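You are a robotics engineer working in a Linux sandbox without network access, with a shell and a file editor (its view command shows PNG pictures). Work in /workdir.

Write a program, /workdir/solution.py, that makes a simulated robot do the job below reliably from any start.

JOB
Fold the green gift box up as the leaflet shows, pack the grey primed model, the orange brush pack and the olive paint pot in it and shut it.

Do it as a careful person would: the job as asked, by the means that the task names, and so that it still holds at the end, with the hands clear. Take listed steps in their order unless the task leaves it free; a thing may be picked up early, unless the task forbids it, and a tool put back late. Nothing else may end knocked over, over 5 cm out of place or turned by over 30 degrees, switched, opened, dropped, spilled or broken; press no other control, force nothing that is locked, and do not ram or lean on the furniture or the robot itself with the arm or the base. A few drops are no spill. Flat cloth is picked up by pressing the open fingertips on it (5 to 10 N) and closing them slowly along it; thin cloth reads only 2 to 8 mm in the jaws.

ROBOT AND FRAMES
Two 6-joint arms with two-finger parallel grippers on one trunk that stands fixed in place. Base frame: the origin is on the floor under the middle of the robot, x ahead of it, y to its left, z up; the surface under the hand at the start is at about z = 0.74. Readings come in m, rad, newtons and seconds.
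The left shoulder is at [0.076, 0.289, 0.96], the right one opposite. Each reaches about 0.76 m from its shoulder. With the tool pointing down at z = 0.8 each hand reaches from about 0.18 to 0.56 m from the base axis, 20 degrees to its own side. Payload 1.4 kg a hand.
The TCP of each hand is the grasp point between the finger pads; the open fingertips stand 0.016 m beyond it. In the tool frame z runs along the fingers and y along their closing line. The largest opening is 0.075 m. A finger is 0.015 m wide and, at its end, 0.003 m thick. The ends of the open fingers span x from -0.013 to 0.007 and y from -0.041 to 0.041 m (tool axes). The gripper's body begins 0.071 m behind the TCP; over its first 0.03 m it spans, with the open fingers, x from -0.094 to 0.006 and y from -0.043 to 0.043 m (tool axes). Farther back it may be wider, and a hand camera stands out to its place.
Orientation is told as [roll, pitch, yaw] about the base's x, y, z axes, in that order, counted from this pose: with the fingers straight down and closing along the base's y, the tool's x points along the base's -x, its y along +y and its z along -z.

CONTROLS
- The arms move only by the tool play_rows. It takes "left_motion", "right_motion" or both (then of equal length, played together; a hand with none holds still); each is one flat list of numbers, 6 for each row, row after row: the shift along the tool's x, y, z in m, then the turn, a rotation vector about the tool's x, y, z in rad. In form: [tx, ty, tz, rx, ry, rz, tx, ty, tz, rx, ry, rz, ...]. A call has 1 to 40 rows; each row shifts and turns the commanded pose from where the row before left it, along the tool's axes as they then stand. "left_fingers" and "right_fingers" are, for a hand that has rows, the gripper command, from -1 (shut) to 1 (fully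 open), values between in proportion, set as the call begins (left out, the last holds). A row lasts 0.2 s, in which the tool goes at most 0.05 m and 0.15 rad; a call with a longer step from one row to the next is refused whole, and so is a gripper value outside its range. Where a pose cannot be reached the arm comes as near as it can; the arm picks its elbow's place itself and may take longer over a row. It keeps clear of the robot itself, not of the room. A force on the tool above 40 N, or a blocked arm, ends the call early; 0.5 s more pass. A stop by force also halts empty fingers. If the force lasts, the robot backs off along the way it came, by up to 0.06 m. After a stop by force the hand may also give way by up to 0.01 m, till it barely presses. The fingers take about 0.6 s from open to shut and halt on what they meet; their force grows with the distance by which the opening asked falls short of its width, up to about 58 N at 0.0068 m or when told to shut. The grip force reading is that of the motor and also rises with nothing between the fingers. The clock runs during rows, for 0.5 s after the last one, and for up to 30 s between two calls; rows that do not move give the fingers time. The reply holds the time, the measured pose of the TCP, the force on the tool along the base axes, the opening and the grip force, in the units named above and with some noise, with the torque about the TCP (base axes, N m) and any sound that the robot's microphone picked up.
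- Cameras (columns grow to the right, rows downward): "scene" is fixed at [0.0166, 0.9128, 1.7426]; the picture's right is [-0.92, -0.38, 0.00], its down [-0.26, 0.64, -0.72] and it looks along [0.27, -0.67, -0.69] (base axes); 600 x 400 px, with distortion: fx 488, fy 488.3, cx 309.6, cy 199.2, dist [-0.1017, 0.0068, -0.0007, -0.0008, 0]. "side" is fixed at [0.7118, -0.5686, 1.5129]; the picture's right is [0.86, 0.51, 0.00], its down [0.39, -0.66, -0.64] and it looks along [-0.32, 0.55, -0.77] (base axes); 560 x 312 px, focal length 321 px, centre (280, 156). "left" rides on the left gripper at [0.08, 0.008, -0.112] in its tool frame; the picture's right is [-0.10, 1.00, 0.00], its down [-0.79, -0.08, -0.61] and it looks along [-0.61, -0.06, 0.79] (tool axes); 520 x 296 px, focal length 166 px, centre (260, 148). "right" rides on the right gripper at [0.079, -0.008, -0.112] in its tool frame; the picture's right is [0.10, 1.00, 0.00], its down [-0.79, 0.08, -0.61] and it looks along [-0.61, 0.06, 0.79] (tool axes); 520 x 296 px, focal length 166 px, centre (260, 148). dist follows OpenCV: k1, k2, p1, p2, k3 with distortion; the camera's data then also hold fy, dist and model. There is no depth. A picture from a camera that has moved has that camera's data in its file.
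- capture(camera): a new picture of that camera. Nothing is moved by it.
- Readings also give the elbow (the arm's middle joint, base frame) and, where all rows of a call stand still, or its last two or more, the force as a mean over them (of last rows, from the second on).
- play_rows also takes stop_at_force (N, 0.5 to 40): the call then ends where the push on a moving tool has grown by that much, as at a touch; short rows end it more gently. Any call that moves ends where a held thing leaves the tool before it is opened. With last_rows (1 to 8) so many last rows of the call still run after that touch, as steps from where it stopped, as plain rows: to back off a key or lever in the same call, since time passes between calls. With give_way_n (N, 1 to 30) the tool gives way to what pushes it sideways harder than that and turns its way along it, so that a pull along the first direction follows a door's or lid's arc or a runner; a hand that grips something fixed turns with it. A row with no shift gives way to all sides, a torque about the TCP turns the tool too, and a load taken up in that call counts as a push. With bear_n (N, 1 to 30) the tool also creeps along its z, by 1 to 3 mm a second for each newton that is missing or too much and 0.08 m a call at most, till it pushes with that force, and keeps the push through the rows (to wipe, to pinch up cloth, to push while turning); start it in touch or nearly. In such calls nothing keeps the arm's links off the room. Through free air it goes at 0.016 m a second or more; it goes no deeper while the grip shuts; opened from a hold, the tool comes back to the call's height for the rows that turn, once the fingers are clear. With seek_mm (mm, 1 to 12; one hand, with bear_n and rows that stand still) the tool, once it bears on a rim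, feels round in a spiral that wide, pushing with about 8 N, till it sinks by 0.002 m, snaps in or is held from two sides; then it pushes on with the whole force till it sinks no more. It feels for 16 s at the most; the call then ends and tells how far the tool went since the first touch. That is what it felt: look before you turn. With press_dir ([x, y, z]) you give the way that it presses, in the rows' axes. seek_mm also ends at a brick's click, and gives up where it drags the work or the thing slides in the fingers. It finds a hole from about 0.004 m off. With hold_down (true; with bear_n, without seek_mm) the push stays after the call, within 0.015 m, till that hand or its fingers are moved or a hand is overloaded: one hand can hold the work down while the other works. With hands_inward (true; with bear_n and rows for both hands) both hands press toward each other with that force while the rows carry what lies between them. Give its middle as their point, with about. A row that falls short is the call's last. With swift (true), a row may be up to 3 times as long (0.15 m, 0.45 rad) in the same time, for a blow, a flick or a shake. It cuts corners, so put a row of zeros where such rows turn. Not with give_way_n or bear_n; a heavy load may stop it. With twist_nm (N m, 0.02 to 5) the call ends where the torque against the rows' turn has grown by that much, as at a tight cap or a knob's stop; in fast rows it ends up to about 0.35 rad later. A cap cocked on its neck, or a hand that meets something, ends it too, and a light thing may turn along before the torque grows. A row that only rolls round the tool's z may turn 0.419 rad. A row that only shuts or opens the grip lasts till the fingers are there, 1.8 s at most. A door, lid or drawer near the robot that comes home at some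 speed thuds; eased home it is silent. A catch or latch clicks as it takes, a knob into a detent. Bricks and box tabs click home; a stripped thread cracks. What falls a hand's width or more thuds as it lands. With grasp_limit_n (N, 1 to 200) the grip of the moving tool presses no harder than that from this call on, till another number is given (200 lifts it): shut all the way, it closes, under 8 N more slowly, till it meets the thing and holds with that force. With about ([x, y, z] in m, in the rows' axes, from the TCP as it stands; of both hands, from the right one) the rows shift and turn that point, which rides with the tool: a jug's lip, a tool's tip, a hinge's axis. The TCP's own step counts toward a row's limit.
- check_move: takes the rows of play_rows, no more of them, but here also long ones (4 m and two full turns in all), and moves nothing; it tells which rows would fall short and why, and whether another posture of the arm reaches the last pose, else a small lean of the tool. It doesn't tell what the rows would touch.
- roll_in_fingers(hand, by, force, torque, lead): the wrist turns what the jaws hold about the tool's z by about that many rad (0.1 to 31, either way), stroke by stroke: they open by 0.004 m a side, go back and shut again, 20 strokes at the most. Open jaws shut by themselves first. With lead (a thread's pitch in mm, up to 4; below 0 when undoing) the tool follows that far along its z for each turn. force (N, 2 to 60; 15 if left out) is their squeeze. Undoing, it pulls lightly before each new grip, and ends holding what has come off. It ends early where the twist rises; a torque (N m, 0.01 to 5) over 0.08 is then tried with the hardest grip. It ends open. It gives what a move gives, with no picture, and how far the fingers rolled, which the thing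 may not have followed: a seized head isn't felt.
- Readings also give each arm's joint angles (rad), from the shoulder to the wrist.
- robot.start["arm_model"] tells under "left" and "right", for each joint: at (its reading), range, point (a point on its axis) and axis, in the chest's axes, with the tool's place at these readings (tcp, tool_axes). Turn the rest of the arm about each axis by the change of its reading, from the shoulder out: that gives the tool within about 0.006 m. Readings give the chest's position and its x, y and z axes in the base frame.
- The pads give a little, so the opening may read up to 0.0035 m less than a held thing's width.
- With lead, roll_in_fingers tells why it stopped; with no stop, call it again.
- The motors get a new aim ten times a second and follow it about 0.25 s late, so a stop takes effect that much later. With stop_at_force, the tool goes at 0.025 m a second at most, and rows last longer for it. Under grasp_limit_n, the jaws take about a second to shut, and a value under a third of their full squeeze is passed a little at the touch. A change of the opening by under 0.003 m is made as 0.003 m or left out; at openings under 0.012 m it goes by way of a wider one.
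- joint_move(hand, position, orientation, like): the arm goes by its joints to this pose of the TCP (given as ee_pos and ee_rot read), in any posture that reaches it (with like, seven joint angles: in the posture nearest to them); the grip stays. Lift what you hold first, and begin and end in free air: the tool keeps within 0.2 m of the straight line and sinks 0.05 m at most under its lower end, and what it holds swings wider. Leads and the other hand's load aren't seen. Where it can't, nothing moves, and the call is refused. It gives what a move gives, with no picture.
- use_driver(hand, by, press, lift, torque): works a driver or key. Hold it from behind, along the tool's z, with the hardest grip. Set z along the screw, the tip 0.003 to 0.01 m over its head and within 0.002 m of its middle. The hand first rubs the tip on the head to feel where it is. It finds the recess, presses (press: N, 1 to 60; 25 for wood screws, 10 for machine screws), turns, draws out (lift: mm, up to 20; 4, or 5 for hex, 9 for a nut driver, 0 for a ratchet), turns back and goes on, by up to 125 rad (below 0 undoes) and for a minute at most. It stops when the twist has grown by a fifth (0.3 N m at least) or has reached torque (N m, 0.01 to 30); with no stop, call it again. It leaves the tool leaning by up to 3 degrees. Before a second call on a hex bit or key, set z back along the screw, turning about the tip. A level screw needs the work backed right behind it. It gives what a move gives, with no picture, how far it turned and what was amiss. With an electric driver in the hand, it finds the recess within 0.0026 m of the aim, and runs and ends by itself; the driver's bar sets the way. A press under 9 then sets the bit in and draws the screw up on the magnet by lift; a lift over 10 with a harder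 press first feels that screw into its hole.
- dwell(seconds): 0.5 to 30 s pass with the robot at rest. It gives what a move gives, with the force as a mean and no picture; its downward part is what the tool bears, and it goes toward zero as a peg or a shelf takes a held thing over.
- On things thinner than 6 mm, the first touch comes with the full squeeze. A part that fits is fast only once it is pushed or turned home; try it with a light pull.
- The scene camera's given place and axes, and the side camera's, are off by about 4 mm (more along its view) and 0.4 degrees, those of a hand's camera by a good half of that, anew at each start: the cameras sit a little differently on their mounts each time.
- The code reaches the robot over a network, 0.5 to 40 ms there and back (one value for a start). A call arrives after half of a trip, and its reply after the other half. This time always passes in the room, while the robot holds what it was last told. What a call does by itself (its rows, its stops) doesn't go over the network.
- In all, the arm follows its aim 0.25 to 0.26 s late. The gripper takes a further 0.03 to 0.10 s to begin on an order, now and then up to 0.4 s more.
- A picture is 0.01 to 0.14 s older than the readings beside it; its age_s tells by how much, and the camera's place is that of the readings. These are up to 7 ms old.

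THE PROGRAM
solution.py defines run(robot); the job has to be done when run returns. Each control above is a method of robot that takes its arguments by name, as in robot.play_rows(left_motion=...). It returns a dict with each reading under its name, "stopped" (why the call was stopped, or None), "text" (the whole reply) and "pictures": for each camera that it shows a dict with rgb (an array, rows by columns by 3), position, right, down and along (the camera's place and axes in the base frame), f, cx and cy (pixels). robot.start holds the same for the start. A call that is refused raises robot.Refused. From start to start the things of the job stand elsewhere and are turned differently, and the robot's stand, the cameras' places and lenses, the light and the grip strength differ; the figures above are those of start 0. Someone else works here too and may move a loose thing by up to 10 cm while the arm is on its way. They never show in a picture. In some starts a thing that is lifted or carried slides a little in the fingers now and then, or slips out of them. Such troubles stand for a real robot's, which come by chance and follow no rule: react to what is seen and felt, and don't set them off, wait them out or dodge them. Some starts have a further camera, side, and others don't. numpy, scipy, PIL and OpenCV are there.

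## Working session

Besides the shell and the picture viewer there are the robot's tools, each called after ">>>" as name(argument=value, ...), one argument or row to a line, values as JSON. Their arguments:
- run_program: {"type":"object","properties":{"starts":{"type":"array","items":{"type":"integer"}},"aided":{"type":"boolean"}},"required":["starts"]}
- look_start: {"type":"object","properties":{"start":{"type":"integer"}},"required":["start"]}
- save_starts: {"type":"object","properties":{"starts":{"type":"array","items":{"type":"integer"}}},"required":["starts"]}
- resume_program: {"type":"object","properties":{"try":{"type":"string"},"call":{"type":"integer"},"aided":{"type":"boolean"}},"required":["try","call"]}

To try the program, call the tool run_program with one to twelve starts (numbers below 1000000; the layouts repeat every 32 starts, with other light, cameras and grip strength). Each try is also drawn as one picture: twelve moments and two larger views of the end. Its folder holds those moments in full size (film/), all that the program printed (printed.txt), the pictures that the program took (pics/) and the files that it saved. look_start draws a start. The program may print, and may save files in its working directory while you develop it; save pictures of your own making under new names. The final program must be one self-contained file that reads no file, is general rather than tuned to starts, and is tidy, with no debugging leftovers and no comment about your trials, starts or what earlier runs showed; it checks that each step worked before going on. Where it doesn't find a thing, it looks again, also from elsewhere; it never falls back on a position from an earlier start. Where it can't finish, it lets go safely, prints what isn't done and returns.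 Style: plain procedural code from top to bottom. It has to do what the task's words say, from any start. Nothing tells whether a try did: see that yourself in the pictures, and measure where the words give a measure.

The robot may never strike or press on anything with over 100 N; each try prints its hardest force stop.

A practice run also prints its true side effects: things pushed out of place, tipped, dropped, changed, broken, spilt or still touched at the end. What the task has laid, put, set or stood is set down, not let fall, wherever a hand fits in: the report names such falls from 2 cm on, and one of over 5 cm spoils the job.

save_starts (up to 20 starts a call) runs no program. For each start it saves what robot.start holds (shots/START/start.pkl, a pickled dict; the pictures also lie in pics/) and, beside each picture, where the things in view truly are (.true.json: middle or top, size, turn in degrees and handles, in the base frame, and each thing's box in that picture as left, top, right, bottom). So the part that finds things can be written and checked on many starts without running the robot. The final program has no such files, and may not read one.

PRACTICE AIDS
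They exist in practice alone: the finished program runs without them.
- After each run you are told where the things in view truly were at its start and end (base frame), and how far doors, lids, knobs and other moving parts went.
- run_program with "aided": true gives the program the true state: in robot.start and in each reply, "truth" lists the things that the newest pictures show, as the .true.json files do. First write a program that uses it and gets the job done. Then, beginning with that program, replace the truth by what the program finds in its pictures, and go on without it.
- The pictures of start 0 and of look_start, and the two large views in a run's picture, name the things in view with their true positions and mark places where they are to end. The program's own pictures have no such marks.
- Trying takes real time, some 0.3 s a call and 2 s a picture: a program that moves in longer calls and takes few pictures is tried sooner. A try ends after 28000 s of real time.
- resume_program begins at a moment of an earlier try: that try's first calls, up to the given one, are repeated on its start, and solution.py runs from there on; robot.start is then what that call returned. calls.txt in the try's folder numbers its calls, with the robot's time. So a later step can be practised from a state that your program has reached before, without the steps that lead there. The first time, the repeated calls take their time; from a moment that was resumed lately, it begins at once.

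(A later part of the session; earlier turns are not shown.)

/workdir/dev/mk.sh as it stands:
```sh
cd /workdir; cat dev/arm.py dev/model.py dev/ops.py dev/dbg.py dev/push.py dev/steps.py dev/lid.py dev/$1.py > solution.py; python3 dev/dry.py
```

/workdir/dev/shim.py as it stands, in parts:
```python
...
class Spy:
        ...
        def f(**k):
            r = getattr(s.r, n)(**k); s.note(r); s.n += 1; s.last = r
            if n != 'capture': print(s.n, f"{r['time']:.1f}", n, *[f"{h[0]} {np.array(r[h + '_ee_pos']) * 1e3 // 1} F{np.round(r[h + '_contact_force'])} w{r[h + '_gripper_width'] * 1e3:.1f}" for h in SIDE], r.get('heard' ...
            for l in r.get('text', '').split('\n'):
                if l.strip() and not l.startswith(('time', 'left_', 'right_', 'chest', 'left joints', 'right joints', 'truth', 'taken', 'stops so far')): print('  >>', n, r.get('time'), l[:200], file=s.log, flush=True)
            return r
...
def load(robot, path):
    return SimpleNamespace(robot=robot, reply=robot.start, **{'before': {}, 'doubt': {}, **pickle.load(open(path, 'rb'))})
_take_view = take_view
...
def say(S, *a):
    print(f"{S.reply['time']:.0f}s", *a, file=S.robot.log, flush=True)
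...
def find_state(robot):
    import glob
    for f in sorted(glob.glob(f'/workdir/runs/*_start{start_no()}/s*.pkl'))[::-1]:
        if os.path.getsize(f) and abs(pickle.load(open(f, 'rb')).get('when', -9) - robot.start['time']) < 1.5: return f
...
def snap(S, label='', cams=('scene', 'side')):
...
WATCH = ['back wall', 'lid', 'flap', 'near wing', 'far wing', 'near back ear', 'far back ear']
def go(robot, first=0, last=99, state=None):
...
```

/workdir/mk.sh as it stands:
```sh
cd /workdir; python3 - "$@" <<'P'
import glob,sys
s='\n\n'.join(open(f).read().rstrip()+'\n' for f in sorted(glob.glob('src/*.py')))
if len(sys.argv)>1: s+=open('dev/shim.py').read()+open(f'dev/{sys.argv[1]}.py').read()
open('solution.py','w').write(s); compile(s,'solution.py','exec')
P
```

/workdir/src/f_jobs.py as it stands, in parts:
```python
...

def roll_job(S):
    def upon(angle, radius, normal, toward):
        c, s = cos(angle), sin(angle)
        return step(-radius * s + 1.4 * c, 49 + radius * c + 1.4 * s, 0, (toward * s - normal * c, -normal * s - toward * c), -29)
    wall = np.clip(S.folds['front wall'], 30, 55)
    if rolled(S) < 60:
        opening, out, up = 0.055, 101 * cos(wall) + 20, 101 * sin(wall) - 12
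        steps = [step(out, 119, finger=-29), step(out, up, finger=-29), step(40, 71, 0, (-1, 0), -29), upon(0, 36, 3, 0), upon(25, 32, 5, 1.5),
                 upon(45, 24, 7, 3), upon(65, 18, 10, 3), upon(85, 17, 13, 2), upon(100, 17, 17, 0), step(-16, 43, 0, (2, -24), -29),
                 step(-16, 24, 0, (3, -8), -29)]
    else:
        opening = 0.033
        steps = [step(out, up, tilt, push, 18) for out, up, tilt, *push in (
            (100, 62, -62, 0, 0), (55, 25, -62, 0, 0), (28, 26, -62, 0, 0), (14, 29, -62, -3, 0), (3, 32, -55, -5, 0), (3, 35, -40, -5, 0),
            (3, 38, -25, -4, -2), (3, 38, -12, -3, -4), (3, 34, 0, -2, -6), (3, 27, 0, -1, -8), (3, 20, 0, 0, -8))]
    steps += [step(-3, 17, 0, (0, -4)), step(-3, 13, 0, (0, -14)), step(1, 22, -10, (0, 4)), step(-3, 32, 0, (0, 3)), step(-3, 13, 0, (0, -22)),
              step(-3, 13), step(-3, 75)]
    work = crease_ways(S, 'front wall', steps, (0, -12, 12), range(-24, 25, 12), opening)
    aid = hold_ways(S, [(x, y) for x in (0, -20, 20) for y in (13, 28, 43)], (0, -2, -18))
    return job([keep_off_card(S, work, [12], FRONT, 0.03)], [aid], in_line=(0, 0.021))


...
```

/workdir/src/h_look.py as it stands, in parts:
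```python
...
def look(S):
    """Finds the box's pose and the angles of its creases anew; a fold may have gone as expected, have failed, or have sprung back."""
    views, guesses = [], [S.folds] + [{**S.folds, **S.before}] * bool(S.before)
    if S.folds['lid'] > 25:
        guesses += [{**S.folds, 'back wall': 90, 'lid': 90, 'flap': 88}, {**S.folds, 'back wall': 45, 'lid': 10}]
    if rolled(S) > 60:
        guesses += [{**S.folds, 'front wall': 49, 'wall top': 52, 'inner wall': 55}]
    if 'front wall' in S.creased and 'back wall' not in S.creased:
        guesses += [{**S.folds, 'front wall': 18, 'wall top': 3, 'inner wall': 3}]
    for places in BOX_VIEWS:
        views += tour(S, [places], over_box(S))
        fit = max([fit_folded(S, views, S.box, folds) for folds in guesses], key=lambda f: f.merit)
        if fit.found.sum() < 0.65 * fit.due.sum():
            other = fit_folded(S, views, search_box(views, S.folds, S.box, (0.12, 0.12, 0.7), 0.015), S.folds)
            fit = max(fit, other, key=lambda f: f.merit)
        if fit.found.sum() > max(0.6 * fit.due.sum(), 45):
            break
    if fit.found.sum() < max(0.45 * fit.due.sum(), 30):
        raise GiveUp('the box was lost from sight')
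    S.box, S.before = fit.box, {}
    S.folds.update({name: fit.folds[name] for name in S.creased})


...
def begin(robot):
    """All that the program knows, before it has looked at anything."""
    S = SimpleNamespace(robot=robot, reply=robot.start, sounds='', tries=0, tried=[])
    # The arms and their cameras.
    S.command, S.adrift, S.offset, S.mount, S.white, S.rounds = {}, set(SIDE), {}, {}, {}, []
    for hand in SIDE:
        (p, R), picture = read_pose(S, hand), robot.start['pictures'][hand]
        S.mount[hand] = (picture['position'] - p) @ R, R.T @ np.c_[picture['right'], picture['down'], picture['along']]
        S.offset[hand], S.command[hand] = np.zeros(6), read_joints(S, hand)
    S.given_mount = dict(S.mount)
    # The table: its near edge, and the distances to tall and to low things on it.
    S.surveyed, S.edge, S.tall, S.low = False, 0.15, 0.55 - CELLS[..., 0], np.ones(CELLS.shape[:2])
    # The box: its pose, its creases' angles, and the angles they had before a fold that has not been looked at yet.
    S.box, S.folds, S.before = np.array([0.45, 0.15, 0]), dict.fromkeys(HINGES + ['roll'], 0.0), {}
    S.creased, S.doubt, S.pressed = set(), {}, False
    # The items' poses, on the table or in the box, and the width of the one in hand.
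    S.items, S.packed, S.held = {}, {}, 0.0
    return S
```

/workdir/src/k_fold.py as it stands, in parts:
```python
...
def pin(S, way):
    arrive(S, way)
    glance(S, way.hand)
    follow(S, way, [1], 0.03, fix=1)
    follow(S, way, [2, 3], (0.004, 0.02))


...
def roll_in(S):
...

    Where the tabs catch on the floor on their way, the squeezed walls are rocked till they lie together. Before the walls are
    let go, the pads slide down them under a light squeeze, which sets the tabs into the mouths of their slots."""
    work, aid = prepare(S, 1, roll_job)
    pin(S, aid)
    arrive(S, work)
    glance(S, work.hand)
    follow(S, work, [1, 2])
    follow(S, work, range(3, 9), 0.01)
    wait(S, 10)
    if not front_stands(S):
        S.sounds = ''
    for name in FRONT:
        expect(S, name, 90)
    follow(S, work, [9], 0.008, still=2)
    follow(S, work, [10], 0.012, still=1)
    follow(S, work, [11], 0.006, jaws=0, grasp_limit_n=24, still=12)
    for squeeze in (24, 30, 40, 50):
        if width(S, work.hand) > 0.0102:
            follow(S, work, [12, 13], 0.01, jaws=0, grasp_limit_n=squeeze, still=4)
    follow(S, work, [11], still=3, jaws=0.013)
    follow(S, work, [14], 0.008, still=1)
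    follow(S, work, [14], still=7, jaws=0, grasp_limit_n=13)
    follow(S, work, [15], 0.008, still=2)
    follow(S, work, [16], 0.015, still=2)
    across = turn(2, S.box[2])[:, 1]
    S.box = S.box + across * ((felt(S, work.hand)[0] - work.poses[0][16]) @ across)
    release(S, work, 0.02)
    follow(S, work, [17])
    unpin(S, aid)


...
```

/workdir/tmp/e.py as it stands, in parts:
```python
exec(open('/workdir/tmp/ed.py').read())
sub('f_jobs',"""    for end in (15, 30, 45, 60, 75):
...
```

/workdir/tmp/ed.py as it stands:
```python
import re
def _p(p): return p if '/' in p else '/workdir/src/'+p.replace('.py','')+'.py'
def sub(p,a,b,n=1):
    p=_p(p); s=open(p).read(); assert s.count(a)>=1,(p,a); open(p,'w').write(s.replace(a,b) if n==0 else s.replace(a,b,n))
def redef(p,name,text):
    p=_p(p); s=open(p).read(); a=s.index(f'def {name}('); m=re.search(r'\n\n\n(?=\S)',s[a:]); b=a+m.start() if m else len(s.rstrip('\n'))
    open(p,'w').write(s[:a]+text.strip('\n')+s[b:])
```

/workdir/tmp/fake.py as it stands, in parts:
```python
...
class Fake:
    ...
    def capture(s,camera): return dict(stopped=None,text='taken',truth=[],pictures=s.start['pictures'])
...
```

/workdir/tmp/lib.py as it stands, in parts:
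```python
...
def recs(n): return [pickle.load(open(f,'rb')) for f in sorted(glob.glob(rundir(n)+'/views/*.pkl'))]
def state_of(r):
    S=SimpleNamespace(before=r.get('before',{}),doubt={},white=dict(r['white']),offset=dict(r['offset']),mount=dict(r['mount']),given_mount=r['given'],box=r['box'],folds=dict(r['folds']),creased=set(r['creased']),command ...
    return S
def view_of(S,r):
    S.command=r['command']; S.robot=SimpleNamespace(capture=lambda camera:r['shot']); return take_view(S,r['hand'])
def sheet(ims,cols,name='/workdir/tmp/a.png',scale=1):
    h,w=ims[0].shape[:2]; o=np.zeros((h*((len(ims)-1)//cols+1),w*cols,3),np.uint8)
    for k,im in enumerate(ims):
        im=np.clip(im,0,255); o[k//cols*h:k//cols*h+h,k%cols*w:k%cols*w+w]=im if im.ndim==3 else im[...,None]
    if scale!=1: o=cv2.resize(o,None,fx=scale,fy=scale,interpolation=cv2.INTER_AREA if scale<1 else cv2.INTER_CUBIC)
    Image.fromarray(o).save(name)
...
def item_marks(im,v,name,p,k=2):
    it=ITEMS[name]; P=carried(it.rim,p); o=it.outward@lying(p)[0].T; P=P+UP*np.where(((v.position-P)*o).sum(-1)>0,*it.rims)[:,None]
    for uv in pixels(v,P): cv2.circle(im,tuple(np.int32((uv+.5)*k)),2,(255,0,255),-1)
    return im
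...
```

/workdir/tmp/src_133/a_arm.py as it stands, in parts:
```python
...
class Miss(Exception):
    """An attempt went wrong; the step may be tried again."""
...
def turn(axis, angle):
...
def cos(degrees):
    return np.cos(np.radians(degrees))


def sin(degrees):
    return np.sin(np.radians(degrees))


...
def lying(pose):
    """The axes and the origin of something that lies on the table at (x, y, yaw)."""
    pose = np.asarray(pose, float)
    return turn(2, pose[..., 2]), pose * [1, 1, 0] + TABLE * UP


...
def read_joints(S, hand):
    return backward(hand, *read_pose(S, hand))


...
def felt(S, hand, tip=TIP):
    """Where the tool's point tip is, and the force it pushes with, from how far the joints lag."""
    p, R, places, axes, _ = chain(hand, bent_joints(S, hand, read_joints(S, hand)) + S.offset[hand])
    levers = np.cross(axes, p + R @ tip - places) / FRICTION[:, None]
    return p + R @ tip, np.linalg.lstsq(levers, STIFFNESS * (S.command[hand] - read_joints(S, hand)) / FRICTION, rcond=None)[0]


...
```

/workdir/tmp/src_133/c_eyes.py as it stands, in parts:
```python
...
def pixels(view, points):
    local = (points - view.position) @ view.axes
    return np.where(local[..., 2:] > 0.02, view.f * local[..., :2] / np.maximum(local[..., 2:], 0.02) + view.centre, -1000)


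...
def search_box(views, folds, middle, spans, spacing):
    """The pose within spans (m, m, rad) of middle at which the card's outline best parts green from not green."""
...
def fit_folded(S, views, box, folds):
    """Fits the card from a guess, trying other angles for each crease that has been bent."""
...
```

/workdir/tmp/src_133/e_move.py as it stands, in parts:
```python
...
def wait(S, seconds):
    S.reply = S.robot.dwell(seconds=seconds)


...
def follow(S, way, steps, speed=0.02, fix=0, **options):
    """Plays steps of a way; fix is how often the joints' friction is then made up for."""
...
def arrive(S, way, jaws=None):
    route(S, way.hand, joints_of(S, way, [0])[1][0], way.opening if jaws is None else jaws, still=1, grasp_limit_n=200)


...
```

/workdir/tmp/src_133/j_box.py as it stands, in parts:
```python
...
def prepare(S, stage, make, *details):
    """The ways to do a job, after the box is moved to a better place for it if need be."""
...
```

```bash
cd /workdir; cat > dev/r5.py <<'E'
def run(robot):
    robot = Spy(robot); S = load(robot, find_state(robot)); S.tried = []
    work, aid = prepare(S, 1, roll_job)
    arrive(S, aid); snap(S, 'over')
    follow(S, aid, [1], 0.03, fix=1); snap(S, '1')
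    follow(S, aid, [2], 0.004); snap(S, '2')
    follow(S, aid, [3], 0.02); snap(S, '3')
    p = robot.capture(camera='left')['pictures']['left']; cv2.imwrite('l.png', np.uint8(p['rgb'])[..., ::-1])
    arrive(S, work); follow(S, work, [1]); snap(S, 'w1')
    p = robot.capture(camera='right')['pictures']['right']; cv2.imwrite('r.png', np.uint8(p['rgb'])[..., ::-1])
    follow(S, work, [2]); snap(S, 'w2')
    print(np.degrees(read_joints(S, 'left')), np.degrees(S.command['left']), S.reply['left_ee_rot'], S.reply['left_elbow'], aid.poses[1][3], aid.poses[2][3])
E
./mk.sh r5; cat src/a_arm.py | sed -n 1,140p
```

```text
"""Folds the green gift box as its leaflet shows, packs the model, the brush pack and the paint pot, and shuts it."""
from contextlib import suppress
from types import SimpleNamespace

import cv2
import numpy as np
from scipy import ndimage
from scipy.optimize import least_squares
from scipy.spatial.transform import Rotation

TABLE = 0.74
UP = np.array([0.0, 0.0, 1.0])
DOWNWARD = np.diag([-1.0, 1, -1])
SIDE = {'left': 1.0, 'right': -1.0}
OTHER = {'left': 'right', 'right': 'left'}
NOTHING = np.zeros((0, 4))


class Miss(Exception):
    """An attempt went wrong; the step may be tried again."""


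class GiveUp(Exception):
    """The job cannot be finished."""


# ---------------------------------------------------------------- geometry

def turn(axis, angle):
    angle = np.asarray(angle, float)
    M = np.zeros(angle.shape + (3, 3))
    i, j = (axis + 1) % 3, (axis + 2) % 3
    M[..., axis, axis] = 1
    M[..., i, i] = M[..., j, j] = np.cos(angle)
    M[..., j, i] = np.sin(angle)
    M[..., i, j] = -np.sin(angle)
    return M


def apply(M, v):
    return (M @ np.asarray(v, float)[..., None])[..., 0]


def inverse(M):
    return np.swapaxes(M, -1, -2)


def length(v):
    return np.linalg.norm(v, axis=-1)


def wrap(angle):
    return (angle + np.pi) % (2 * np.pi) - np.pi


def cos(degrees):
    return np.cos(np.radians(degrees))


def sin(degrees):
    return np.sin(np.radians(degrees))


def grid(*lists):
    return [g.ravel() for g in np.meshgrid(*lists, indexing='ij')]


def lying(pose):
    """The axes and the origin of something that lies on the table at (x, y, yaw)."""
    pose = np.asarray(pose, float)
    return turn(2, pose[..., 2]), pose * [1, 1, 0] + TABLE * UP


def carried(points, pose):
    M, origin = lying(pose)
    return np.asarray(points) @ inverse(M) + origin[..., None, :]


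def spheres(points, radius):
    return np.c_[points, np.full(len(points), radius)]


def gap(a, b):
    """Least distance from each set of spheres in a to all spheres in b."""
    a, b = np.float32(a), np.float32(b).reshape(-1, 4)
    square = (a[..., :3] ** 2).sum(-1)[..., None] + (b[:, :3] ** 2).sum(-1) - 2 * a[..., :3] @ b[:, :3].T
    return ((np.sqrt(np.maximum(square, 0)) - b[:, 3]).min(-1, initial=1) - a[..., 3]).min(-1)


# ---------------------------------------------------------------- the arms

LOW = np.array([-2.5, -1.536, -1.536, -1.536, -1.536, -2.059])
HIGH = np.array([2.5, 2.059, 1.483, 1.536, 1.536, 2.059])
STIFFNESS = np.array([80.0, 80, 80, 10, 10, 10])
FRICTION = np.array([0.6, 0.8, 0.8, 0.08, 0.08, 0.08])
FLEX = np.array([0, 0.0008, 0.0012, 0.010, 0.008, 0])
LINK_WEIGHTS = np.array([1.47, 0.98, 0.47, 0.4, 0.5]) * 9.81
WRIST_TO_TCP = np.array([0.1663, 0, -0.044])
WRIST_TO_TOOL = np.array([[0, 0, 1.0], [0, 1, 0], [-1, 0, 0]])
TIP = np.array([-0.0015, 0, 0.016])
# Spheres in the tool frame (mm): x, y, z, radius, and 0 for one sphere, 1 for one on each jaw, 2 for a fixed pair.
HAND_BALLS = np.array([(2, 0, 12, 8, 1), (4, 6, -14, 9, 1), (6, 20, -58, 9, 1), (-35, 12, -25, 12, 1), (-78, 22, -56, 11, 1),
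                       (-19, 40, -88, 10, 2), (-80, 31, -85, 14, 2), (-44, 0, -115, 28, 0), (-43, 0, -156, 33, 0),
                       (8, 0, -133, 10, 0), (42, 0, -124, 10, 0), (90, 0, -123, 15, 0)])
FINGER_BALLS = 8


def shoulder(hand):
    return np.array([0.06, 0.3 * SIDE[hand], 0.96])


def chain(hand, q):
    """TCP position and axes, and each joint's place and axis, for any array of joint angles."""
    R1 = turn(2, q[..., 0])
    R2 = R1 @ turn(1, q[..., 1])
    R3 = R2 @ turn(1, q[..., 2])
    R4 = R3 @ turn(1, q[..., 3])
    R5 = R4 @ turn(2, q[..., 4])
    R6 = R5 @ turn(0, q[..., 5])
    p2 = shoulder(hand) + R1 @ [0.02, 0, 0]
    p3 = p2 + R2 @ [0, 0, 0.264]
    p4 = p3 + R3 @ [0.245, 0, 0.06]
    p5 = p4 + R4 @ [0.074, 0, 0]
    places = np.stack([shoulder(hand) + 0 * p2, p2, p3, p4, p5, p5], -2)
    axes = np.stack([R1[..., 2], R1[..., 1], R1[..., 1], R1[..., 1], R4[..., 2], R6[..., 0]], -2)
    return p5 + R6 @ WRIST_TO_TCP, R6 @ WRIST_TO_TOOL, places, axes, (R3, R4, R5)


def forward(hand, q):
    return chain(hand, q)[:2]


def backward(hand, p, R):
    """Joint angles for a pose of the TCP."""
    R6 = R @ WRIST_TO_TOOL.T
    w = p - R6 @ WRIST_TO_TCP - shoulder(hand)
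    q1 = np.arctan2(w[..., 1], w[..., 0])
    M = turn(2, -q1) @ R6
    q5 = np.arcsin(np.clip(M[..., 1, 0], -1, 1))
    pitch = np.arctan2(-M[..., 2, 0], M[..., 0, 0])
```

>>> resume_program(
  try="133_start167",
  call=362,
  aided=true,
)

```text
start 167: the program ran to its end; ended at 895 s after 22 calls; force stops 0; side effects: gift is still touched; gift inner is still touched; picture: runs/136_start167/film.png
truly, at the start (base frame, m): green gift box middle [0.38, 0.164, 0.741], turned 3.0 degrees; grey primed model middle [0.405, -0.061, 0.757], turned 141.0 degrees; green gift box inside top [0.38, 0.166, 0.743], turned 3.0 degrees; orange brush pack middle [0.253, -0.058, 0.75], turned 142.0 degrees; olive paint pot middle [0.504, -0.087, 0.756], turned 144.0 degrees; green gift box back wall middle [0.375, 0.266, 0.741], turned to -0.0 degrees (shut 90.0, open 0.0); green gift box left back ear middle [0.259, 0.259, 0.741], turned to 0.0 degrees (shut 90.0, open 0.0); green gift box left side middle [0.264, 0.158, 0.741], turned to 0.0 degrees (shut 90.0, open 0.0); green gift box right back ear middle [0.491, 0.271, 0.741], turned to 0.0 degrees (shut 90.0, open 0.0); green gift box right side middle [0.496, 0.17, 0.741], turned to 0.0 degrees (shut 90.0, open 0.0); green gift box lid middle [0.37, 0.361, 0.741], turned to 0.0 degrees (shut 90.0, open 0.0); green gift box inner wall middle [0.388, 0.008, 0.741], turned to 0.0 degrees (shut 90.0, open 0.0); green gift box front wall middle [0.385, 0.063, 0.741], turned to -0.0 degrees (shut 90.0, open 0.0); green gift box left lid wing middle [0.264, 0.359, 0.741], turned to 0.0 degrees (shut 90.0, open 0.0); green gift box wall top middle [0.387, 0.035, 0.741], turned to -0.0 degrees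 (shut 90.0, open 0.0); green gift box right lid wing middle [0.475, 0.37, 0.741], turned to 0.0 degrees (shut 90.0, open 0.0)
truly, at the end (base frame, m): green gift box middle [0.411, 0.058, 0.741], turned 1.0 degrees; grey primed model middle [0.431, -0.26, 0.757], turned 121.0 degrees; green gift box inside top [0.411, 0.06, 0.743], turned 1.0 degrees; orange brush pack middle [0.297, -0.276, 0.75], turned 123.0 degrees; olive paint pot middle [0.546, -0.241, 0.756], turned 142.0 degrees; green gift box inner wall middle [0.413, -0.049, 0.815], turned to 8.0 degrees (shut 90.0, open 0.0); green gift box back wall middle [0.408, 0.16, 0.741], turned to 0.0 degrees (shut 90.0, open 0.0); green gift box left back ear middle [0.345, 0.131, 0.766], turned to 88.1 degrees (shut 90.0, open 0.0); green gift box wall top middle [0.413, -0.042, 0.788], turned to 5.7 degrees (shut 90.0, open 0.0); green gift box right back ear middle [0.474, 0.134, 0.767], turned to 88.0 degrees (shut 90.0, open 0.0); green gift box front wall middle [0.413, -0.03, 0.763], turned to 62.8 degrees (shut 90.0, open 0.0); green gift box left side middle [0.319, 0.056, 0.766], turned to 89.4 degrees (shut 90.0, open 0.0); green gift box right side middle [0.504, 0.06, 0.766], turned to 86.7 degrees (shut 90.0, open 0.0); green gift box right front ear middle [0.476, -0.015, 0.768], turned to 86.4 degrees (shut 90.0, open 0.0); green gift box left front ear middle [0.35, -0.017, 0.766], turned to 87.7 degrees (shut 90.0, open 0.0); green gift box lid middle [0.406, 0.256, 0.741], turned to -0.0 degrees (shut 90.0, open 0.0)
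truly, parts that move: green gift box back wall turns from 90 (shut) to 0 (open) degrees: -0 at the start, -0 to -0 on the way, 0 at the end; green gift box left back ear turns from 90 (shut) to 0 (open) degrees: 0 at the start, 0 to 88.1 on the way, 88.1 at the end; green gift box left side turns from 90 (shut) to 0 (open) degrees: 0 at the start, 0 to 89.8 on the way, 89.4 at the end; green gift box right back ear turns from 90 (shut) to 0 (open) degrees: 0 at the start, 0 to 88 on the way, 88 at the end; green gift box right side turns from 90 (shut) to 0 (open) degrees: 0 at the start, 0 to 87.6 on the way, 86.7 at the end; green gift box lid turns from 90 (shut) to 0 (open) degrees: 0 at the start, 0 to 0 on the way, -0 at the end; green gift box inner wall turns from 90 (shut) to 0 (open) degrees: 0 at the start, 0 to 8 on the way, 8 at the end; green gift box front wall turns from 90 (shut) to 0 (open) degrees: -0 at the start, -0 to 62.8 on the way, 62.8 at the end
[ -10.119   42.812   28.534   10.528  -34.628 -106.763] [ -10.724   47.575   30.532   13.258  -22.453 -107.016] [0.033, 0.618, 1.653] [0.2558, 0.2649, 1.154] [[-0.019 -1.    -0.014]
 [-0.809  0.024 -0.588]
 [ 0.588 -0.    -0.809]] [-0.009  0.     0.016]
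```

```bash
cd /workdir; grep -v '>>' runs/136_start167/log.txt | cut -c1-200; python3 - <<'E'
import cv2,numpy as np
d='runs/136_start167/'
s=cv2.imread(d+'snaps.png'); print(s.shape)
l,r=cv2.imread(d+'l.png'),cv2.imread(d+'r.png')
a=s[:,720:1440]; a=cv2.resize(a,(1040,a.shape[0]*1040//720))
cv2.imwrite('tmp/a.png',np.concatenate([a,np.concatenate([l,r],1)]))
E
```

```text
849s   best_place 0.14 [ 0.4    0.04  -0.087]
849s   prepare r27:0.80 l88:0.14
884s over box 0.411 0.058 0.742 1 BW-0 LID-0 FL0 NW1 FWi0 NB88 FB88 l [ 1 37 66] f[ 0.1 -0.6 -0.5] r [-64 -68 201] f[-0.4 -0.2  0.7]
886s 1 box 0.411 0.058 0.742 1 BW-0 LID-0 FL0 NW1 FWi0 NB88 FB88 l [ 1 37 16] f[ 0.2 -1.3 -0.9] r [-64 -68 201] f[-0.4 -0.2  0.7]
888s 2 box 0.411 0.058 0.741 1 BW0 LID0 FL0 NW1 FWi0 NB88 FB88 l [-2 39  9] f[ 0.6 -1.9 -5.2] r [-64 -68 201] f[-0.4 -0.2  0.7]
890s 3 box 0.411 0.058 0.741 1 BW0 LID-0 FL0 NW1 FWi0 NB88 FB88 l [-2 38  9] f[  0.4  -3.4 -18.3] r [-64 -68 201] f[-0.4 -0.2  0.7]
894s w1 box 0.411 0.058 0.741 1 BW0 LID-0 FL0 NW1 FWi0 NB88 FB88 l [-2 38  9] f[  0.4  -3.3 -18.3] r [  12 -190   68] f[-0.5 -0.1 -0.1]
895s w2 box 0.411 0.058 0.741 1 BW0 LID-0 FL0 NW1 FWi0 NB88 FB88 l [-2 38  9] f[  0.3  -3.3 -18.3] r [  13 -146   78] f[-0.6  0.8 -1.9]
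(480, 1440, 3)
```

View /workdir/tmp/a.png

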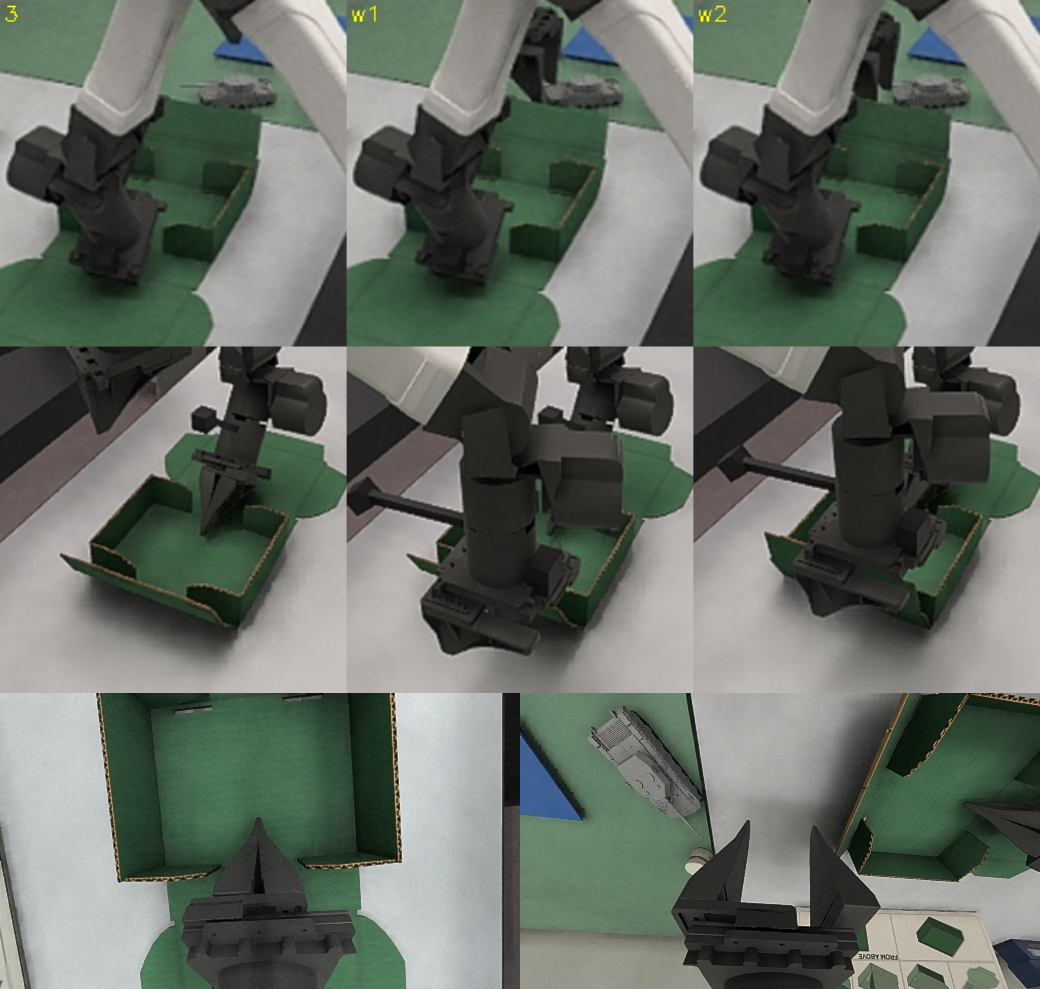

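```bash
cd /workdir; cat > dev/r5.py <<'E'
WATCH[:] = ['front wall', 'wall top', 'inner wall']
def run(robot):
    robot = Spy(robot); S = load(robot, find_state(robot)); S.tried = []
    work, aid = prepare(S, 1, roll_job)
    pin(S, aid)
    arrive(S, work); follow(S, work, [1, 2])
    for k in range(3, 9):
        follow(S, work, [k], 0.01); snap(S, str(k))
        say(S, 'want', ((work.poses[0][k] - lying(S.box)[1]) @ turn(2, S.box[2]) * 1e3).round(), (felt(S, 'right', work.poses[2][k])[0] - lying(S.box)[1]) @ turn(2, S.box[2]) * 1e3)
        if k in (3, 4, 5): p = robot.capture(camera='right')['pictures']['right']; cv2.imwrite(f'r{k}.png', np.uint8(p['rgb'])[..., ::-1])
E
./mk.sh r5
```

```text
(no output)
```

>>> resume_program(
  try="133_start167",
  call=362,
  aided=true,
)

```text
start 167: the program ran to its end; ended at 901 s after 28 calls; force stops 0; side effects: gift is still touched; gift inner is still touched; picture: runs/137_start167/film.png
truly, at the start (base frame, m): green gift box middle [0.38, 0.164, 0.741], turned 3.0 degrees; grey primed model middle [0.405, -0.061, 0.757], turned 141.0 degrees; green gift box inside top [0.38, 0.166, 0.743], turned 3.0 degrees; orange brush pack middle [0.253, -0.058, 0.75], turned 142.0 degrees; olive paint pot middle [0.504, -0.087, 0.756], turned 144.0 degrees; green gift box back wall middle [0.375, 0.266, 0.741], turned to -0.0 degrees (shut 90.0, open 0.0); green gift box left back ear middle [0.259, 0.259, 0.741], turned to 0.0 degrees (shut 90.0, open 0.0); green gift box left side middle [0.264, 0.158, 0.741], turned to 0.0 degrees (shut 90.0, open 0.0); green gift box right back ear middle [0.491, 0.271, 0.741], turned to 0.0 degrees (shut 90.0, open 0.0); green gift box right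 side middle [0.496, 0.17, 0.741], turned to 0.0 degrees (shut 90.0, open 0.0); green gift box lid middle [0.37, 0.361, 0.741], turned to 0.0 degrees (shut 90.0, open 0.0); green gift box inner wall middle [0.388, 0.008, 0.741], turned to 0.0 degrees (shut 90.0, open 0.0); green gift box front wall middle [0.385, 0.063, 0.741], turned to -0.0 degrees (shut 90.0, open 0.0); green gift box left lid wing middle [0.264, 0.359, 0.741], turned to 0.0 degrees (shut 90.0, open 0.0); green gift box wall top middle [0.387, 0.035, 0.741], turned to -0.0 degrees (shut 90.0, open 0.0); green gift box right lid wing middle [0.475, 0.37, 0.741], turned to 0.0 degrees (shut 90.0, open 0.0)
truly, at the end (base frame, m): green gift box middle [0.411, 0.058, 0.741], turned 1.0 degrees; grey primed model middle [0.431, -0.26, 0.757], turned 121.0 degrees; green gift box inside top [0.411, 0.06, 0.743], turned 1.0 degrees; orange brush pack middle [0.297, -0.276, 0.75], turned 123.0 degrees; olive paint pot middle [0.546, -0.241, 0.756], turned 142.0 degrees; green gift box back wall middle [0.408, 0.16, 0.741], turned to 0.0 degrees (shut 90.0, open 0.0); green gift box front wall middle [0.412, -0.018, 0.766], turned to 90.1 degrees (shut 90.0, open 0.0); green gift box left back ear middle [0.345, 0.131, 0.766], turned to 88.1 degrees (shut 90.0, open 0.0); green gift box wall top middle [0.412, -0.018, 0.794], turned to 7.7 degrees (shut 90.0, open 0.0); green gift box right back ear middle [0.475, 0.134, 0.768], turned to 88.0 degrees (shut 90.0, open 0.0); green gift box right front ear middle [0.476, -0.014, 0.768], turned to 89.7 degrees (shut 90.0, open 0.0); green gift box inner wall middle [0.412, -0.01, 0.82], turned to 8.9 degrees (shut 90.0, open 0.0); green gift box left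 front ear middle [0.35, -0.016, 0.766], turned to 89.7 degrees (shut 90.0, open 0.0); green gift box left side middle [0.319, 0.056, 0.766], turned to 89.3 degrees (shut 90.0, open 0.0); green gift box right side middle [0.504, 0.06, 0.766], turned to 86.4 degrees (shut 90.0, open 0.0); green gift box lid middle [0.406, 0.256, 0.741], turned to -0.0 degrees (shut 90.0, open 0.0)
truly, parts that move: green gift box back wall turns from 90 (shut) to 0 (open) degrees: -0 at the start, -0 to -0 on the way, 0 at the end; green gift box left back ear turns from 90 (shut) to 0 (open) degrees: 0 at the start, 0 to 88.1 on the way, 88.1 at the end; green gift box left side turns from 90 (shut) to 0 (open) degrees: 0 at the start, 0 to 89.8 on the way, 89.3 at the end; green gift box right back ear turns from 90 (shut) to 0 (open) degrees: 0 at the start, 0 to 88 on the way, 88 at the end; green gift box right side turns from 90 (shut) to 0 (open) degrees: 0 at the start, 0 to 87.6 on the way, 86.4 at the end; green gift box lid turns from 90 (shut) to 0 (open) degrees: 0 at the start, 0 to 0 on the way, -0 at the end; green gift box inner wall turns from 90 (shut) to 0 (open) degrees: 0 at the start, 0 to 20.8 on the way, 8.9 at the end; green gift box front wall turns from 90 (shut) to 0 (open) degrees: -0 at the start, -0 to 90.5 on the way, 90.1 at the end
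```

```bash
cd /workdir; grep -v '>>' runs/137_start167/log.txt | cut -c1-200; grep '>>' runs/137_start167/log.txt | head -5
```

```text
849s   best_place 0.14 [ 0.4    0.04  -0.087]
849s   prepare r27:0.80 l88:0.14
884s   glance 122/134 [ 1.  -2.  -0.1]
895s 3 box 0.411 0.058 0.741 1 FW90 WT6 IW9 l [-1 38  9] f[  0.4  -3.4 -18.3] r [ 14 -97  87] f[-0.5  1.   0.5]
895s want [ 12. -78.  86.] [ 13.685 -68.304  88.046]
896s 4 box 0.411 0.058 0.741 1 FW90 WT15 IW20 l [-1 38  9] f[  0.4  -3.4 -18.3] r [ 13 -83  80] f[-0.5  1.4 -2.9]
896s want [ 12. -64.  80.] [ 13.179 -53.776  81.71 ]
897s 5 box 0.411 0.058 0.741 1 FW90 WT17 IW21 l [-1 38  9] f[  0.4  -3.5 -18.3] r [ 13 -92  66] f[-0.5  1.9 -6.4]
897s want [ 12. -61.  68.] [ 12.386 -63.409  66.085]
899s 6 box 0.411 0.058 0.741 1 FW90 WT11 IW12 l [-1 38  9] f[  0.4  -3.5 -18.3] r [  10 -108   41] f[-0.8  1.6 -4.4]
899s want [ 12. -61.  59.] [ 10.419 -78.669  38.782]
900s 7 box 0.411 0.058 0.741 1 FW90 WT13 IW16 l [-1 38  9] f[  0.4  -3.4 -18.3] r [   6 -118   20] f[-1.   0.1 -2.1]
900s want [ 12. -60.  53.] [  6.468 -89.708  16.846]
901s 8 box 0.411 0.058 0.741 1 FW90 WT8 IW9 l [-1 38  9] f[  0.4  -3.4 -18.3] r [  -2 -140    4] f[-0.9 -0.2 -1.1]
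901s want [ 12. -60.  49.] [  -2.023 -111.122   -1.67 ]
```

```bash
cd /workdir; python3 - <<'E'
import glob,re
import numpy as np
for d in sorted(glob.glob('runs/13[013]_start*')):
    L=open(d+'/log.txt').read().split('\n'); R=[l for l in open(d+'/readings.txt')]
    rolls=[k for k,l in enumerate(L) if re.match(r'\d+s roll_in',l)]; out=[]
    for k in rolls[:2]:
        t=float(L[k].split('s')[0]); way=next(l for l in L[k:] if 'prepare' in l).split('prepare')[1]
        box=[l for l in L[:L.index(next(l for l in L[k:] if 'prepare' in l))] if 'look box' in l][-1].split()
        x,y,yaw=float(box[3]),float(box[4]),np.radians(float(box[5]))
        j=next(j for j,l in enumerate(R) if float(l.split()[1])>t and l.split()[2]=='dwell')
        h=way.strip()[0]; m=re.search(h+r' \[([^\]]*)\] F\[([^\]]*)\]',R[j]); p=np.array(m[1].split(),float); F=np.array(m[2].split(),float)
        m=re.search(h+r' \[([^\]]*)\] F\[([^\]]*)\]',R[j+3]); q=np.array(m[1].split(),float)
        out.append(f"{way} dy{(p[:2]-q[:2])@[-np.sin(yaw),np.cos(yaw)]:.0f} z{p[2]:.0f} Fz{F[2]:.0f} FW{[b for b in box if b.startswith('FW=')][0][3:]}")
    print(d[5:],len(rolls),*out,sep=' | ')
E
```

```text
130_start128 | 1 |  r27:0.80 l83:0.80 dy-13 z778 Fz7 FW50
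130_start130 | 1 |  r27:0.80 l83:0.80 dy-15 z780 Fz7 FW49
130_start132 | 1 |  r27:0.80 l83:0.80 dy-13 z777 Fz8 FW50
130_start133 | 1 |  r7:0.80 l83:0.80 dy-12 z800 Fz12 FW47
130_start134 | 1 |  r15:0.80 l230:0.80 dy-19 z778 Fz7 FW49
130_start136 | 2 |  r27:0.76 l83:0.80 dy-10 z778 Fz7 FW51 |  r9:0.80 l83:0.80 dy15 z792 Fz4 FW50
130_start138 | 1 |  r27:0.80 l83:0.80 dy-14 z780 Fz6 FW50
130_start141 | 1 |  r27:0.80 l83:0.80 dy-22 z786 Fz8 FW50
130_start142 | 1 |  r27:0.80 l83:0.80 dy-18 z777 Fz6 FW50
130_start147 | 1 |  r27:0.41 l83:0.80 dy-13 z778 Fz8 FW50
130_start158 | 1 |  r27:0.80 l83:0.80 dy-12 z779 Fz6 FW49
130_start159 | 1 |  r16:0.80 l83:0.80 dy-15 z777 Fz7 FW50
131_start129 | 1 |  r27:0.80 l83:0.80 dy-12 z775 Fz7 FW49
131_start131 | 1 |  r7:0.80 l83:0.80 dy-14 z778 Fz7 FW49
131_start135 | 1 |  r27:0.80 l88:0.14 dy-15 z805 Fz12 FW50
131_start137 | 1 |  r27:0.80 l83:0.80 dy-16 z779 Fz6 FW51
131_start139 | 1 |  r27:0.80 l83:0.80 dy-21 z786 Fz7 FW50
131_start140 | 1 |  r7:0.80 l83:0.80 dy-13 z782 Fz7 FW47
131_start143 | 1 |  r7:0.80 l83:0.80 dy-13 z777 Fz8 FW49
131_start144 | 1 |  r6:0.80 l230:0.80 dy-12 z779 Fz8 FW49
131_start145 | 1 |  r17:0.80 l83:0.80 dy-11 z781 Fz8 FW49
131_start146 | 1 |  r7:0.80 l83:0.80 dy-15 z781 Fz7 FW49
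131_start148 | 1 |  r27:0.80 l83:0.80 dy-16 z777 Fz6 FW50
131_start149 | 1 |  r27:0.80 l83:0.80 dy-15 z784 Fz5 FW49
133_start150 | 1 |  r27:0.80 l83:0.80 dy-18 z779 Fz8 FW49
133_start151 | 1 |  r6:0.80 l230:0.80 dy-11 z777 Fz7 FW50
133_start152 | 1 |  r16:0.80 l83:0.80 dy-15 z779 Fz7 FW49
133_start153 | 1 |  r7:0.80 l83:0.80 dy-16 z781 Fz6 FW50
133_start154 | 1 |  r6:0.80 l230:0.80 dy-12 z780 Fz7 FW49
133_start155 | 1 |  r27:0.80 l83:0.80 dy-15 z778 Fz5 FW50
133_start156 | 1 |  r27:0.80 l83:0.80 dy-14 z779 Fz6 FW51
133_start157 | 1 |  r27:0.80 l83:0.80 dy-17 z778 Fz6 FW48
133_start167 | 6 |  r27:0.80 l88:0.14 dy-44 z763 Fz1 FW50 |  r26:0.80 l88:0.14 dy-40 z760 Fz3 FW17(14)
133_start179 | 1 |  r17:0.53 l48:0.14 dy-16 z778 Fz6 FW49
133_start180 | 1 |  r27:0.80 l83:0.80 dy-14 z780 Fz7 FW51
133_start181 | 2 |  r27:0.80 l83:0.80 dy-9 z778 Fz6 FW49 |  r17:0.80 l83:0.80 dy15 z790 Fz3 FW53
```

```bash
cd /workdir; cat > tmp/e1.py <<'E'
exec(open('/workdir/tmp/ed.py').read())
sub('k_fold','''    follow(S, work, range(3, 9), 0.01)
    wait(S, 10)
''','''    follow(S, work, range(3, 9), 0.01)
    across = turn(2, S.box[2])[:, 1]
    if (work.poses[0][8] - felt(S, work.hand, work.poses[2][8])[0]) @ across > 0.025:
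        S.stiff += 1
        raise Miss('the finger slid down the outside of the wall')
    S.stiff = 0
    wait(S, 10)
''')
sub('k_fold','''    across = turn(2, S.box[2])[:, 1]
    S.box = S.box + across''','''    S.box = S.box + across''')
sub('f_jobs','''def roll_job(S):
    def upon(angle, radius, normal, toward):
        c, s = cos(angle), sin(angle)
''','''def roll_job(S):
    """On stiff card the finger is led farther from the crease, where it has more leverage."""
    def upon(angle, radius, normal, toward):
        c, s, toward = cos(angle), sin(angle), toward - S.stiff * max(toward, 1) * (30 < angle < 90)
''')
sub('h_look',"    S.creased, S.doubt, S.pressed = set(), {}, False","    S.creased, S.doubt, S.pressed, S.stiff = set(), {}, False, 0")
sub('h_look','''            other = fit_folded(S, views, search_box(views, S.folds, S.box, (0.12, 0.12, 0.7), 0.015), S.folds)
            fit = max(fit, other, key=lambda f: f.merit)
''','''            box = search_box(views, S.folds, S.box, (0.12, 0.12, 0.7), 0.015)
            fit = max([fit] + [fit_folded(S, views, box, folds) for folds in guesses], key=lambda f: f.merit)
''')
sub('f_jobs',"toward - S.stiff * max(toward, 1) * (30 < angle < 90)","toward * (1 - S.stiff * (angle > 30))")
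sub('/workdir/dev/shim.py',"{'before': {}, 'doubt': {},","{'before': {}, 'doubt': {}, 'stiff': 0,")
E
python3 tmp/e1.py; cat > dev/r5.py <<'E'
def run(robot): go(robot, 6, 6)
E
./mk.sh r5; cat > tmp/t2.py <<'E'
exec(open('/workdir/tmp/lib.py').read())
R=recs('135_start179'); ims=[]
for t,p in ((1567,[0.424,-0.451,-1.438]),(1568,[0.432,-0.449,-1.595]),(1588,[0.428,-0.451,-1.735]),(1608,[0.428,-0.449,-1.27])):
    r=min(R,key=lambda r:abs(r['reply']['time']-t)); S=state_of(r); v=view_of(S,r)
    im=cv2.resize(np.clip(v.rgb,0,255).astype(np.uint8),None,fx=2,fy=2,interpolation=cv2.INTER_CUBIC); item_marks(im,v,'model',np.array(p))
    u,w=(pixels(v,lying(np.array(p))[1][None])[0]*2).astype(int); im=cv2.copyMakeBorder(im,200,200,250,250,0); ims.append(im[w+50:w+350,u+30:u+470]); print(r['truth'].get('grey primed model',{}).get('centre'),r['truth'].get('grey primed model',{}).get('yaw'))
sheet(ims,2)
E
python3 tmp/t2.py
```

```text
[0.44, -0.451, 0.757] 2.0
[0.44, -0.451, 0.757] 2.0
[0.44, -0.451, 0.757] 2.0
[0.44, -0.451, 0.757] 2.0
```

>>> resume_program(
  try="133_start167",
  call=362,
  aided=true,
)

```text
start 167: the program ran to its end; ended at 1128 s after 91 calls; force stops 0; side effects: none; picture: runs/138_start167/film.png
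truly, at the start (base frame, m): green gift box middle [0.38, 0.164, 0.741], turned 3.0 degrees; grey primed model middle [0.405, -0.061, 0.757], turned 141.0 degrees; green gift box inside top [0.38, 0.166, 0.743], turned 3.0 degrees; orange brush pack middle [0.253, -0.058, 0.75], turned 142.0 degrees; olive paint pot middle [0.504, -0.087, 0.756], turned 144.0 degrees; green gift box back wall middle [0.375, 0.266, 0.741], turned to -0.0 degrees (shut 90.0, open 0.0); green gift box left back ear middle [0.259, 0.259, 0.741], turned to 0.0 degrees (shut 90.0, open 0.0); green gift box left side middle [0.264, 0.158, 0.741], turned to 0.0 degrees (shut 90.0, open 0.0); green gift box right back ear middle [0.491, 0.271, 0.741], turned to 0.0 degrees (shut 90.0, open 0.0); green gift box right side middle [0.496, 0.17, 0.741], turned to 0.0 degrees (shut 90.0, open 0.0); green gift box lid middle [0.37, 0.361, 0.741], turned to 0.0 degrees (shut 90.0, open 0.0); green gift box inner wall middle [0.388, 0.008, 0.741], turned to 0.0 degrees (shut 90.0, open 0.0); green gift box front wall middle [0.385, 0.063, 0.741], turned to -0.0 degrees (shut 90.0, open 0.0); green gift box left lid wing middle [0.264, 0.359, 0.741], turned to 0.0 degrees (shut 90.0, open 0.0); green gift box wall top middle [0.387, 0.035, 0.741], turned to -0.0 degrees (shut 90.0, open 0.0); green gift box right lid wing middle [0.475, 0.37, 0.741], turned to 0.0 degrees (shut 90.0, open 0.0)
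truly, at the end (base frame, m): green gift box middle [0.418, 0.049, 0.742], turned -2.0 degrees; grey primed model middle [0.431, -0.26, 0.757], turned 121.0 degrees; green gift box inside top [0.418, 0.051, 0.743], turned -2.0 degrees; orange brush pack middle [0.297, -0.276, 0.75], turned 123.0 degrees; olive paint pot middle [0.546, -0.241, 0.756], turned 142.0 degrees; blue box lid middle [0.386, -0.495, 0.757], turned -90.0 degrees; green gift box left lid wing middle [0.32, 0.253, 0.742], turned to 1.3 degrees (shut 90.0, open 0.0); green gift box lid flap middle [0.429, 0.338, 0.742], turned to 0.2 degrees (shut 90.0, open 0.0); green gift box lid middle [0.426, 0.246, 0.742], turned to -0.0 degrees (shut 90.0, open 0.0); green gift box left back ear middle [0.357, 0.126, 0.766], turned to 87.8 degrees (shut 90.0, open 0.0); green gift box back wall middle [0.422, 0.15, 0.742], turned to 0.0 degrees (shut 90.0, open 0.0); green gift box right lid wing middle [0.532, 0.245, 0.742], turned to 0.1 degrees (shut 90.0, open 0.0); green gift box right back ear middle [0.485, 0.121, 0.766], turned to 87.9 degrees (shut 90.0, open 0.0); green gift box left side middle [0.327, 0.053, 0.766], turned to 89.9 degrees (shut 90.0, open 0.0); green gift box left front ear middle [0.353, -0.022, 0.766], turned to 89.6 degrees (shut 90.0, open 0.0); green gift box wall top middle [0.416, -0.024, 0.791], turned to 90.1 degrees (shut 90.0, open 0.0)
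truly, parts that move: green gift box back wall turns from 90 (shut) to 0 (open) degrees: -0 at the start, -0 to 0.1 on the way, 0 at the end; green gift box left back ear turns from 90 (shut) to 0 (open) degrees: 0 at the start, 0 to 88.1 on the way, 87.8 at the end; green gift box left side turns from 90 (shut) to 0 (open) degrees: 0 at the start, 0 to 90 on the way, 89.9 at the end; green gift box right back ear turns from 90 (shut) to 0 (open) degrees: 0 at the start, 0 to 88 on the way, 87.9 at the end; green gift box right side turns from 90 (shut) to 0 (open) degrees: 0 at the start, 0 to 90.1 on the way, 90 at the end; green gift box lid turns from 90 (shut) to 0 (open) degrees: 0 at the start, -0.1 to 0.1 on the way, -0 at the end; green gift box inner wall turns from 90 (shut) to 0 (open) degrees: 0 at the start, 0 to 111.1 on the way, 89.1 at the end; green gift box front wall turns from 90 (shut) to 0 (open) degrees: -0 at the start, -0 to 90.4 on the way, 89.4 at the end
done lock_front 91 box 0.399 0.037 -5 off [-19.5 -11.5  -2.8] NB=86 FB=87 FW=90 wt90
```

```bash
cd /workdir; grep -v '>>' runs/138_start167/log.txt | cut -c1-170; grep dwell runs/138_start167/readings.txt; grep -n "def roll_job" -A6 src/f_jobs.py
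```

```text
849s ## 6 lock_front call 0 real 0
849s lock
849s roll_in
849s   best_place 0.14 [ 0.4    0.04  -0.087]
849s   prepare r27:0.80 l88:0.14
884s   glance 121/134 [ 1.  -2.  -0.1]
892s   glance 134/153 [-2.  -3.7 -0.4]
898s !! Miss the finger slid down the outside of the wall ['roll_in:1905']
898s let_go
921s   look box 0.390 0.105 2 off [-17.2 -11.4  -2.8] NS=90 FS=87 NF=89 FF=85 NB=86 FB=86 FW=47(51) WT=13(5) IW=8 wt5
921s lock
921s roll_in
921s   best_place 0.23 [ 0.37  -0.02   0.033]
921s move_box [ 0.37  -0.02   0.033]
957s   glance 112/129 [0.5 0.4 0.3]
974s   look box 0.370 -0.019 2 off [-23.4 -10.8  -2.8] NS=91 FS=86 NF=89 FF=85 NB=86 FB=87 FW=51 WT=8(5) IW=4(7) wt5
974s   best_place 0.14 [ 0.4    0.04  -0.087]
1008s   prepare r15:0.80 l213:0.41
1010s   glance 116/165 [ 1.6  0.6 -0.2]
1018s   glance 101/110 [-0.8 -1.6 -0.4]
1072s push_down -4 25
1072s   best_place 0.80 [ 0.4    0.04  -0.087]
1072s move_box [ 0.4    0.04  -0.087]
1078s   glance 161/187 [-3.9 -5.9 -0.9]
1094s   look box 0.398 0.038 -5 off [-20.1 -11.4  -2.9] NS=91 FS=89 NF=90 FF=90 NB=86 FB=87 FW=90 WT=89(80) IW=90(99) wt80
1100s   prepare l0:0.80
1103s   glance 65/89 [ 2.5 -0.4 -0.3]
1117s   look box 0.399 0.037 -5 off [-19.5 -11.5  -2.8] NS=91 FS=90 NF=90 FF=90 NB=86 FB=87 FW=89 WT=88 IW=90 wt90
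1117s let_go
47 1034.9 dwell l [353.  30. 760.] F[-1.  2. 22.] w0.0 r [397. -72. 766.] F[-2.  4.  6.] w54.9 
94:def roll_job(S):
95-    """On stiff card the finger is led farther from the crease, where it has more leverage."""
96-    def upon(angle, radius, normal, toward):
97-        c, s, toward = cos(angle), sin(angle), toward * (1 - S.stiff * (angle > 30))
98-        return step(-radius * s + 1.4 * c, 49 + radius * c + 1.4 * s, 0, (toward * s - normal * c, -normal * s - toward * c), -29)
99-    wall = np.clip(S.folds['front wall'], 30, 55)
100-    if rolled(S) < 60:
```

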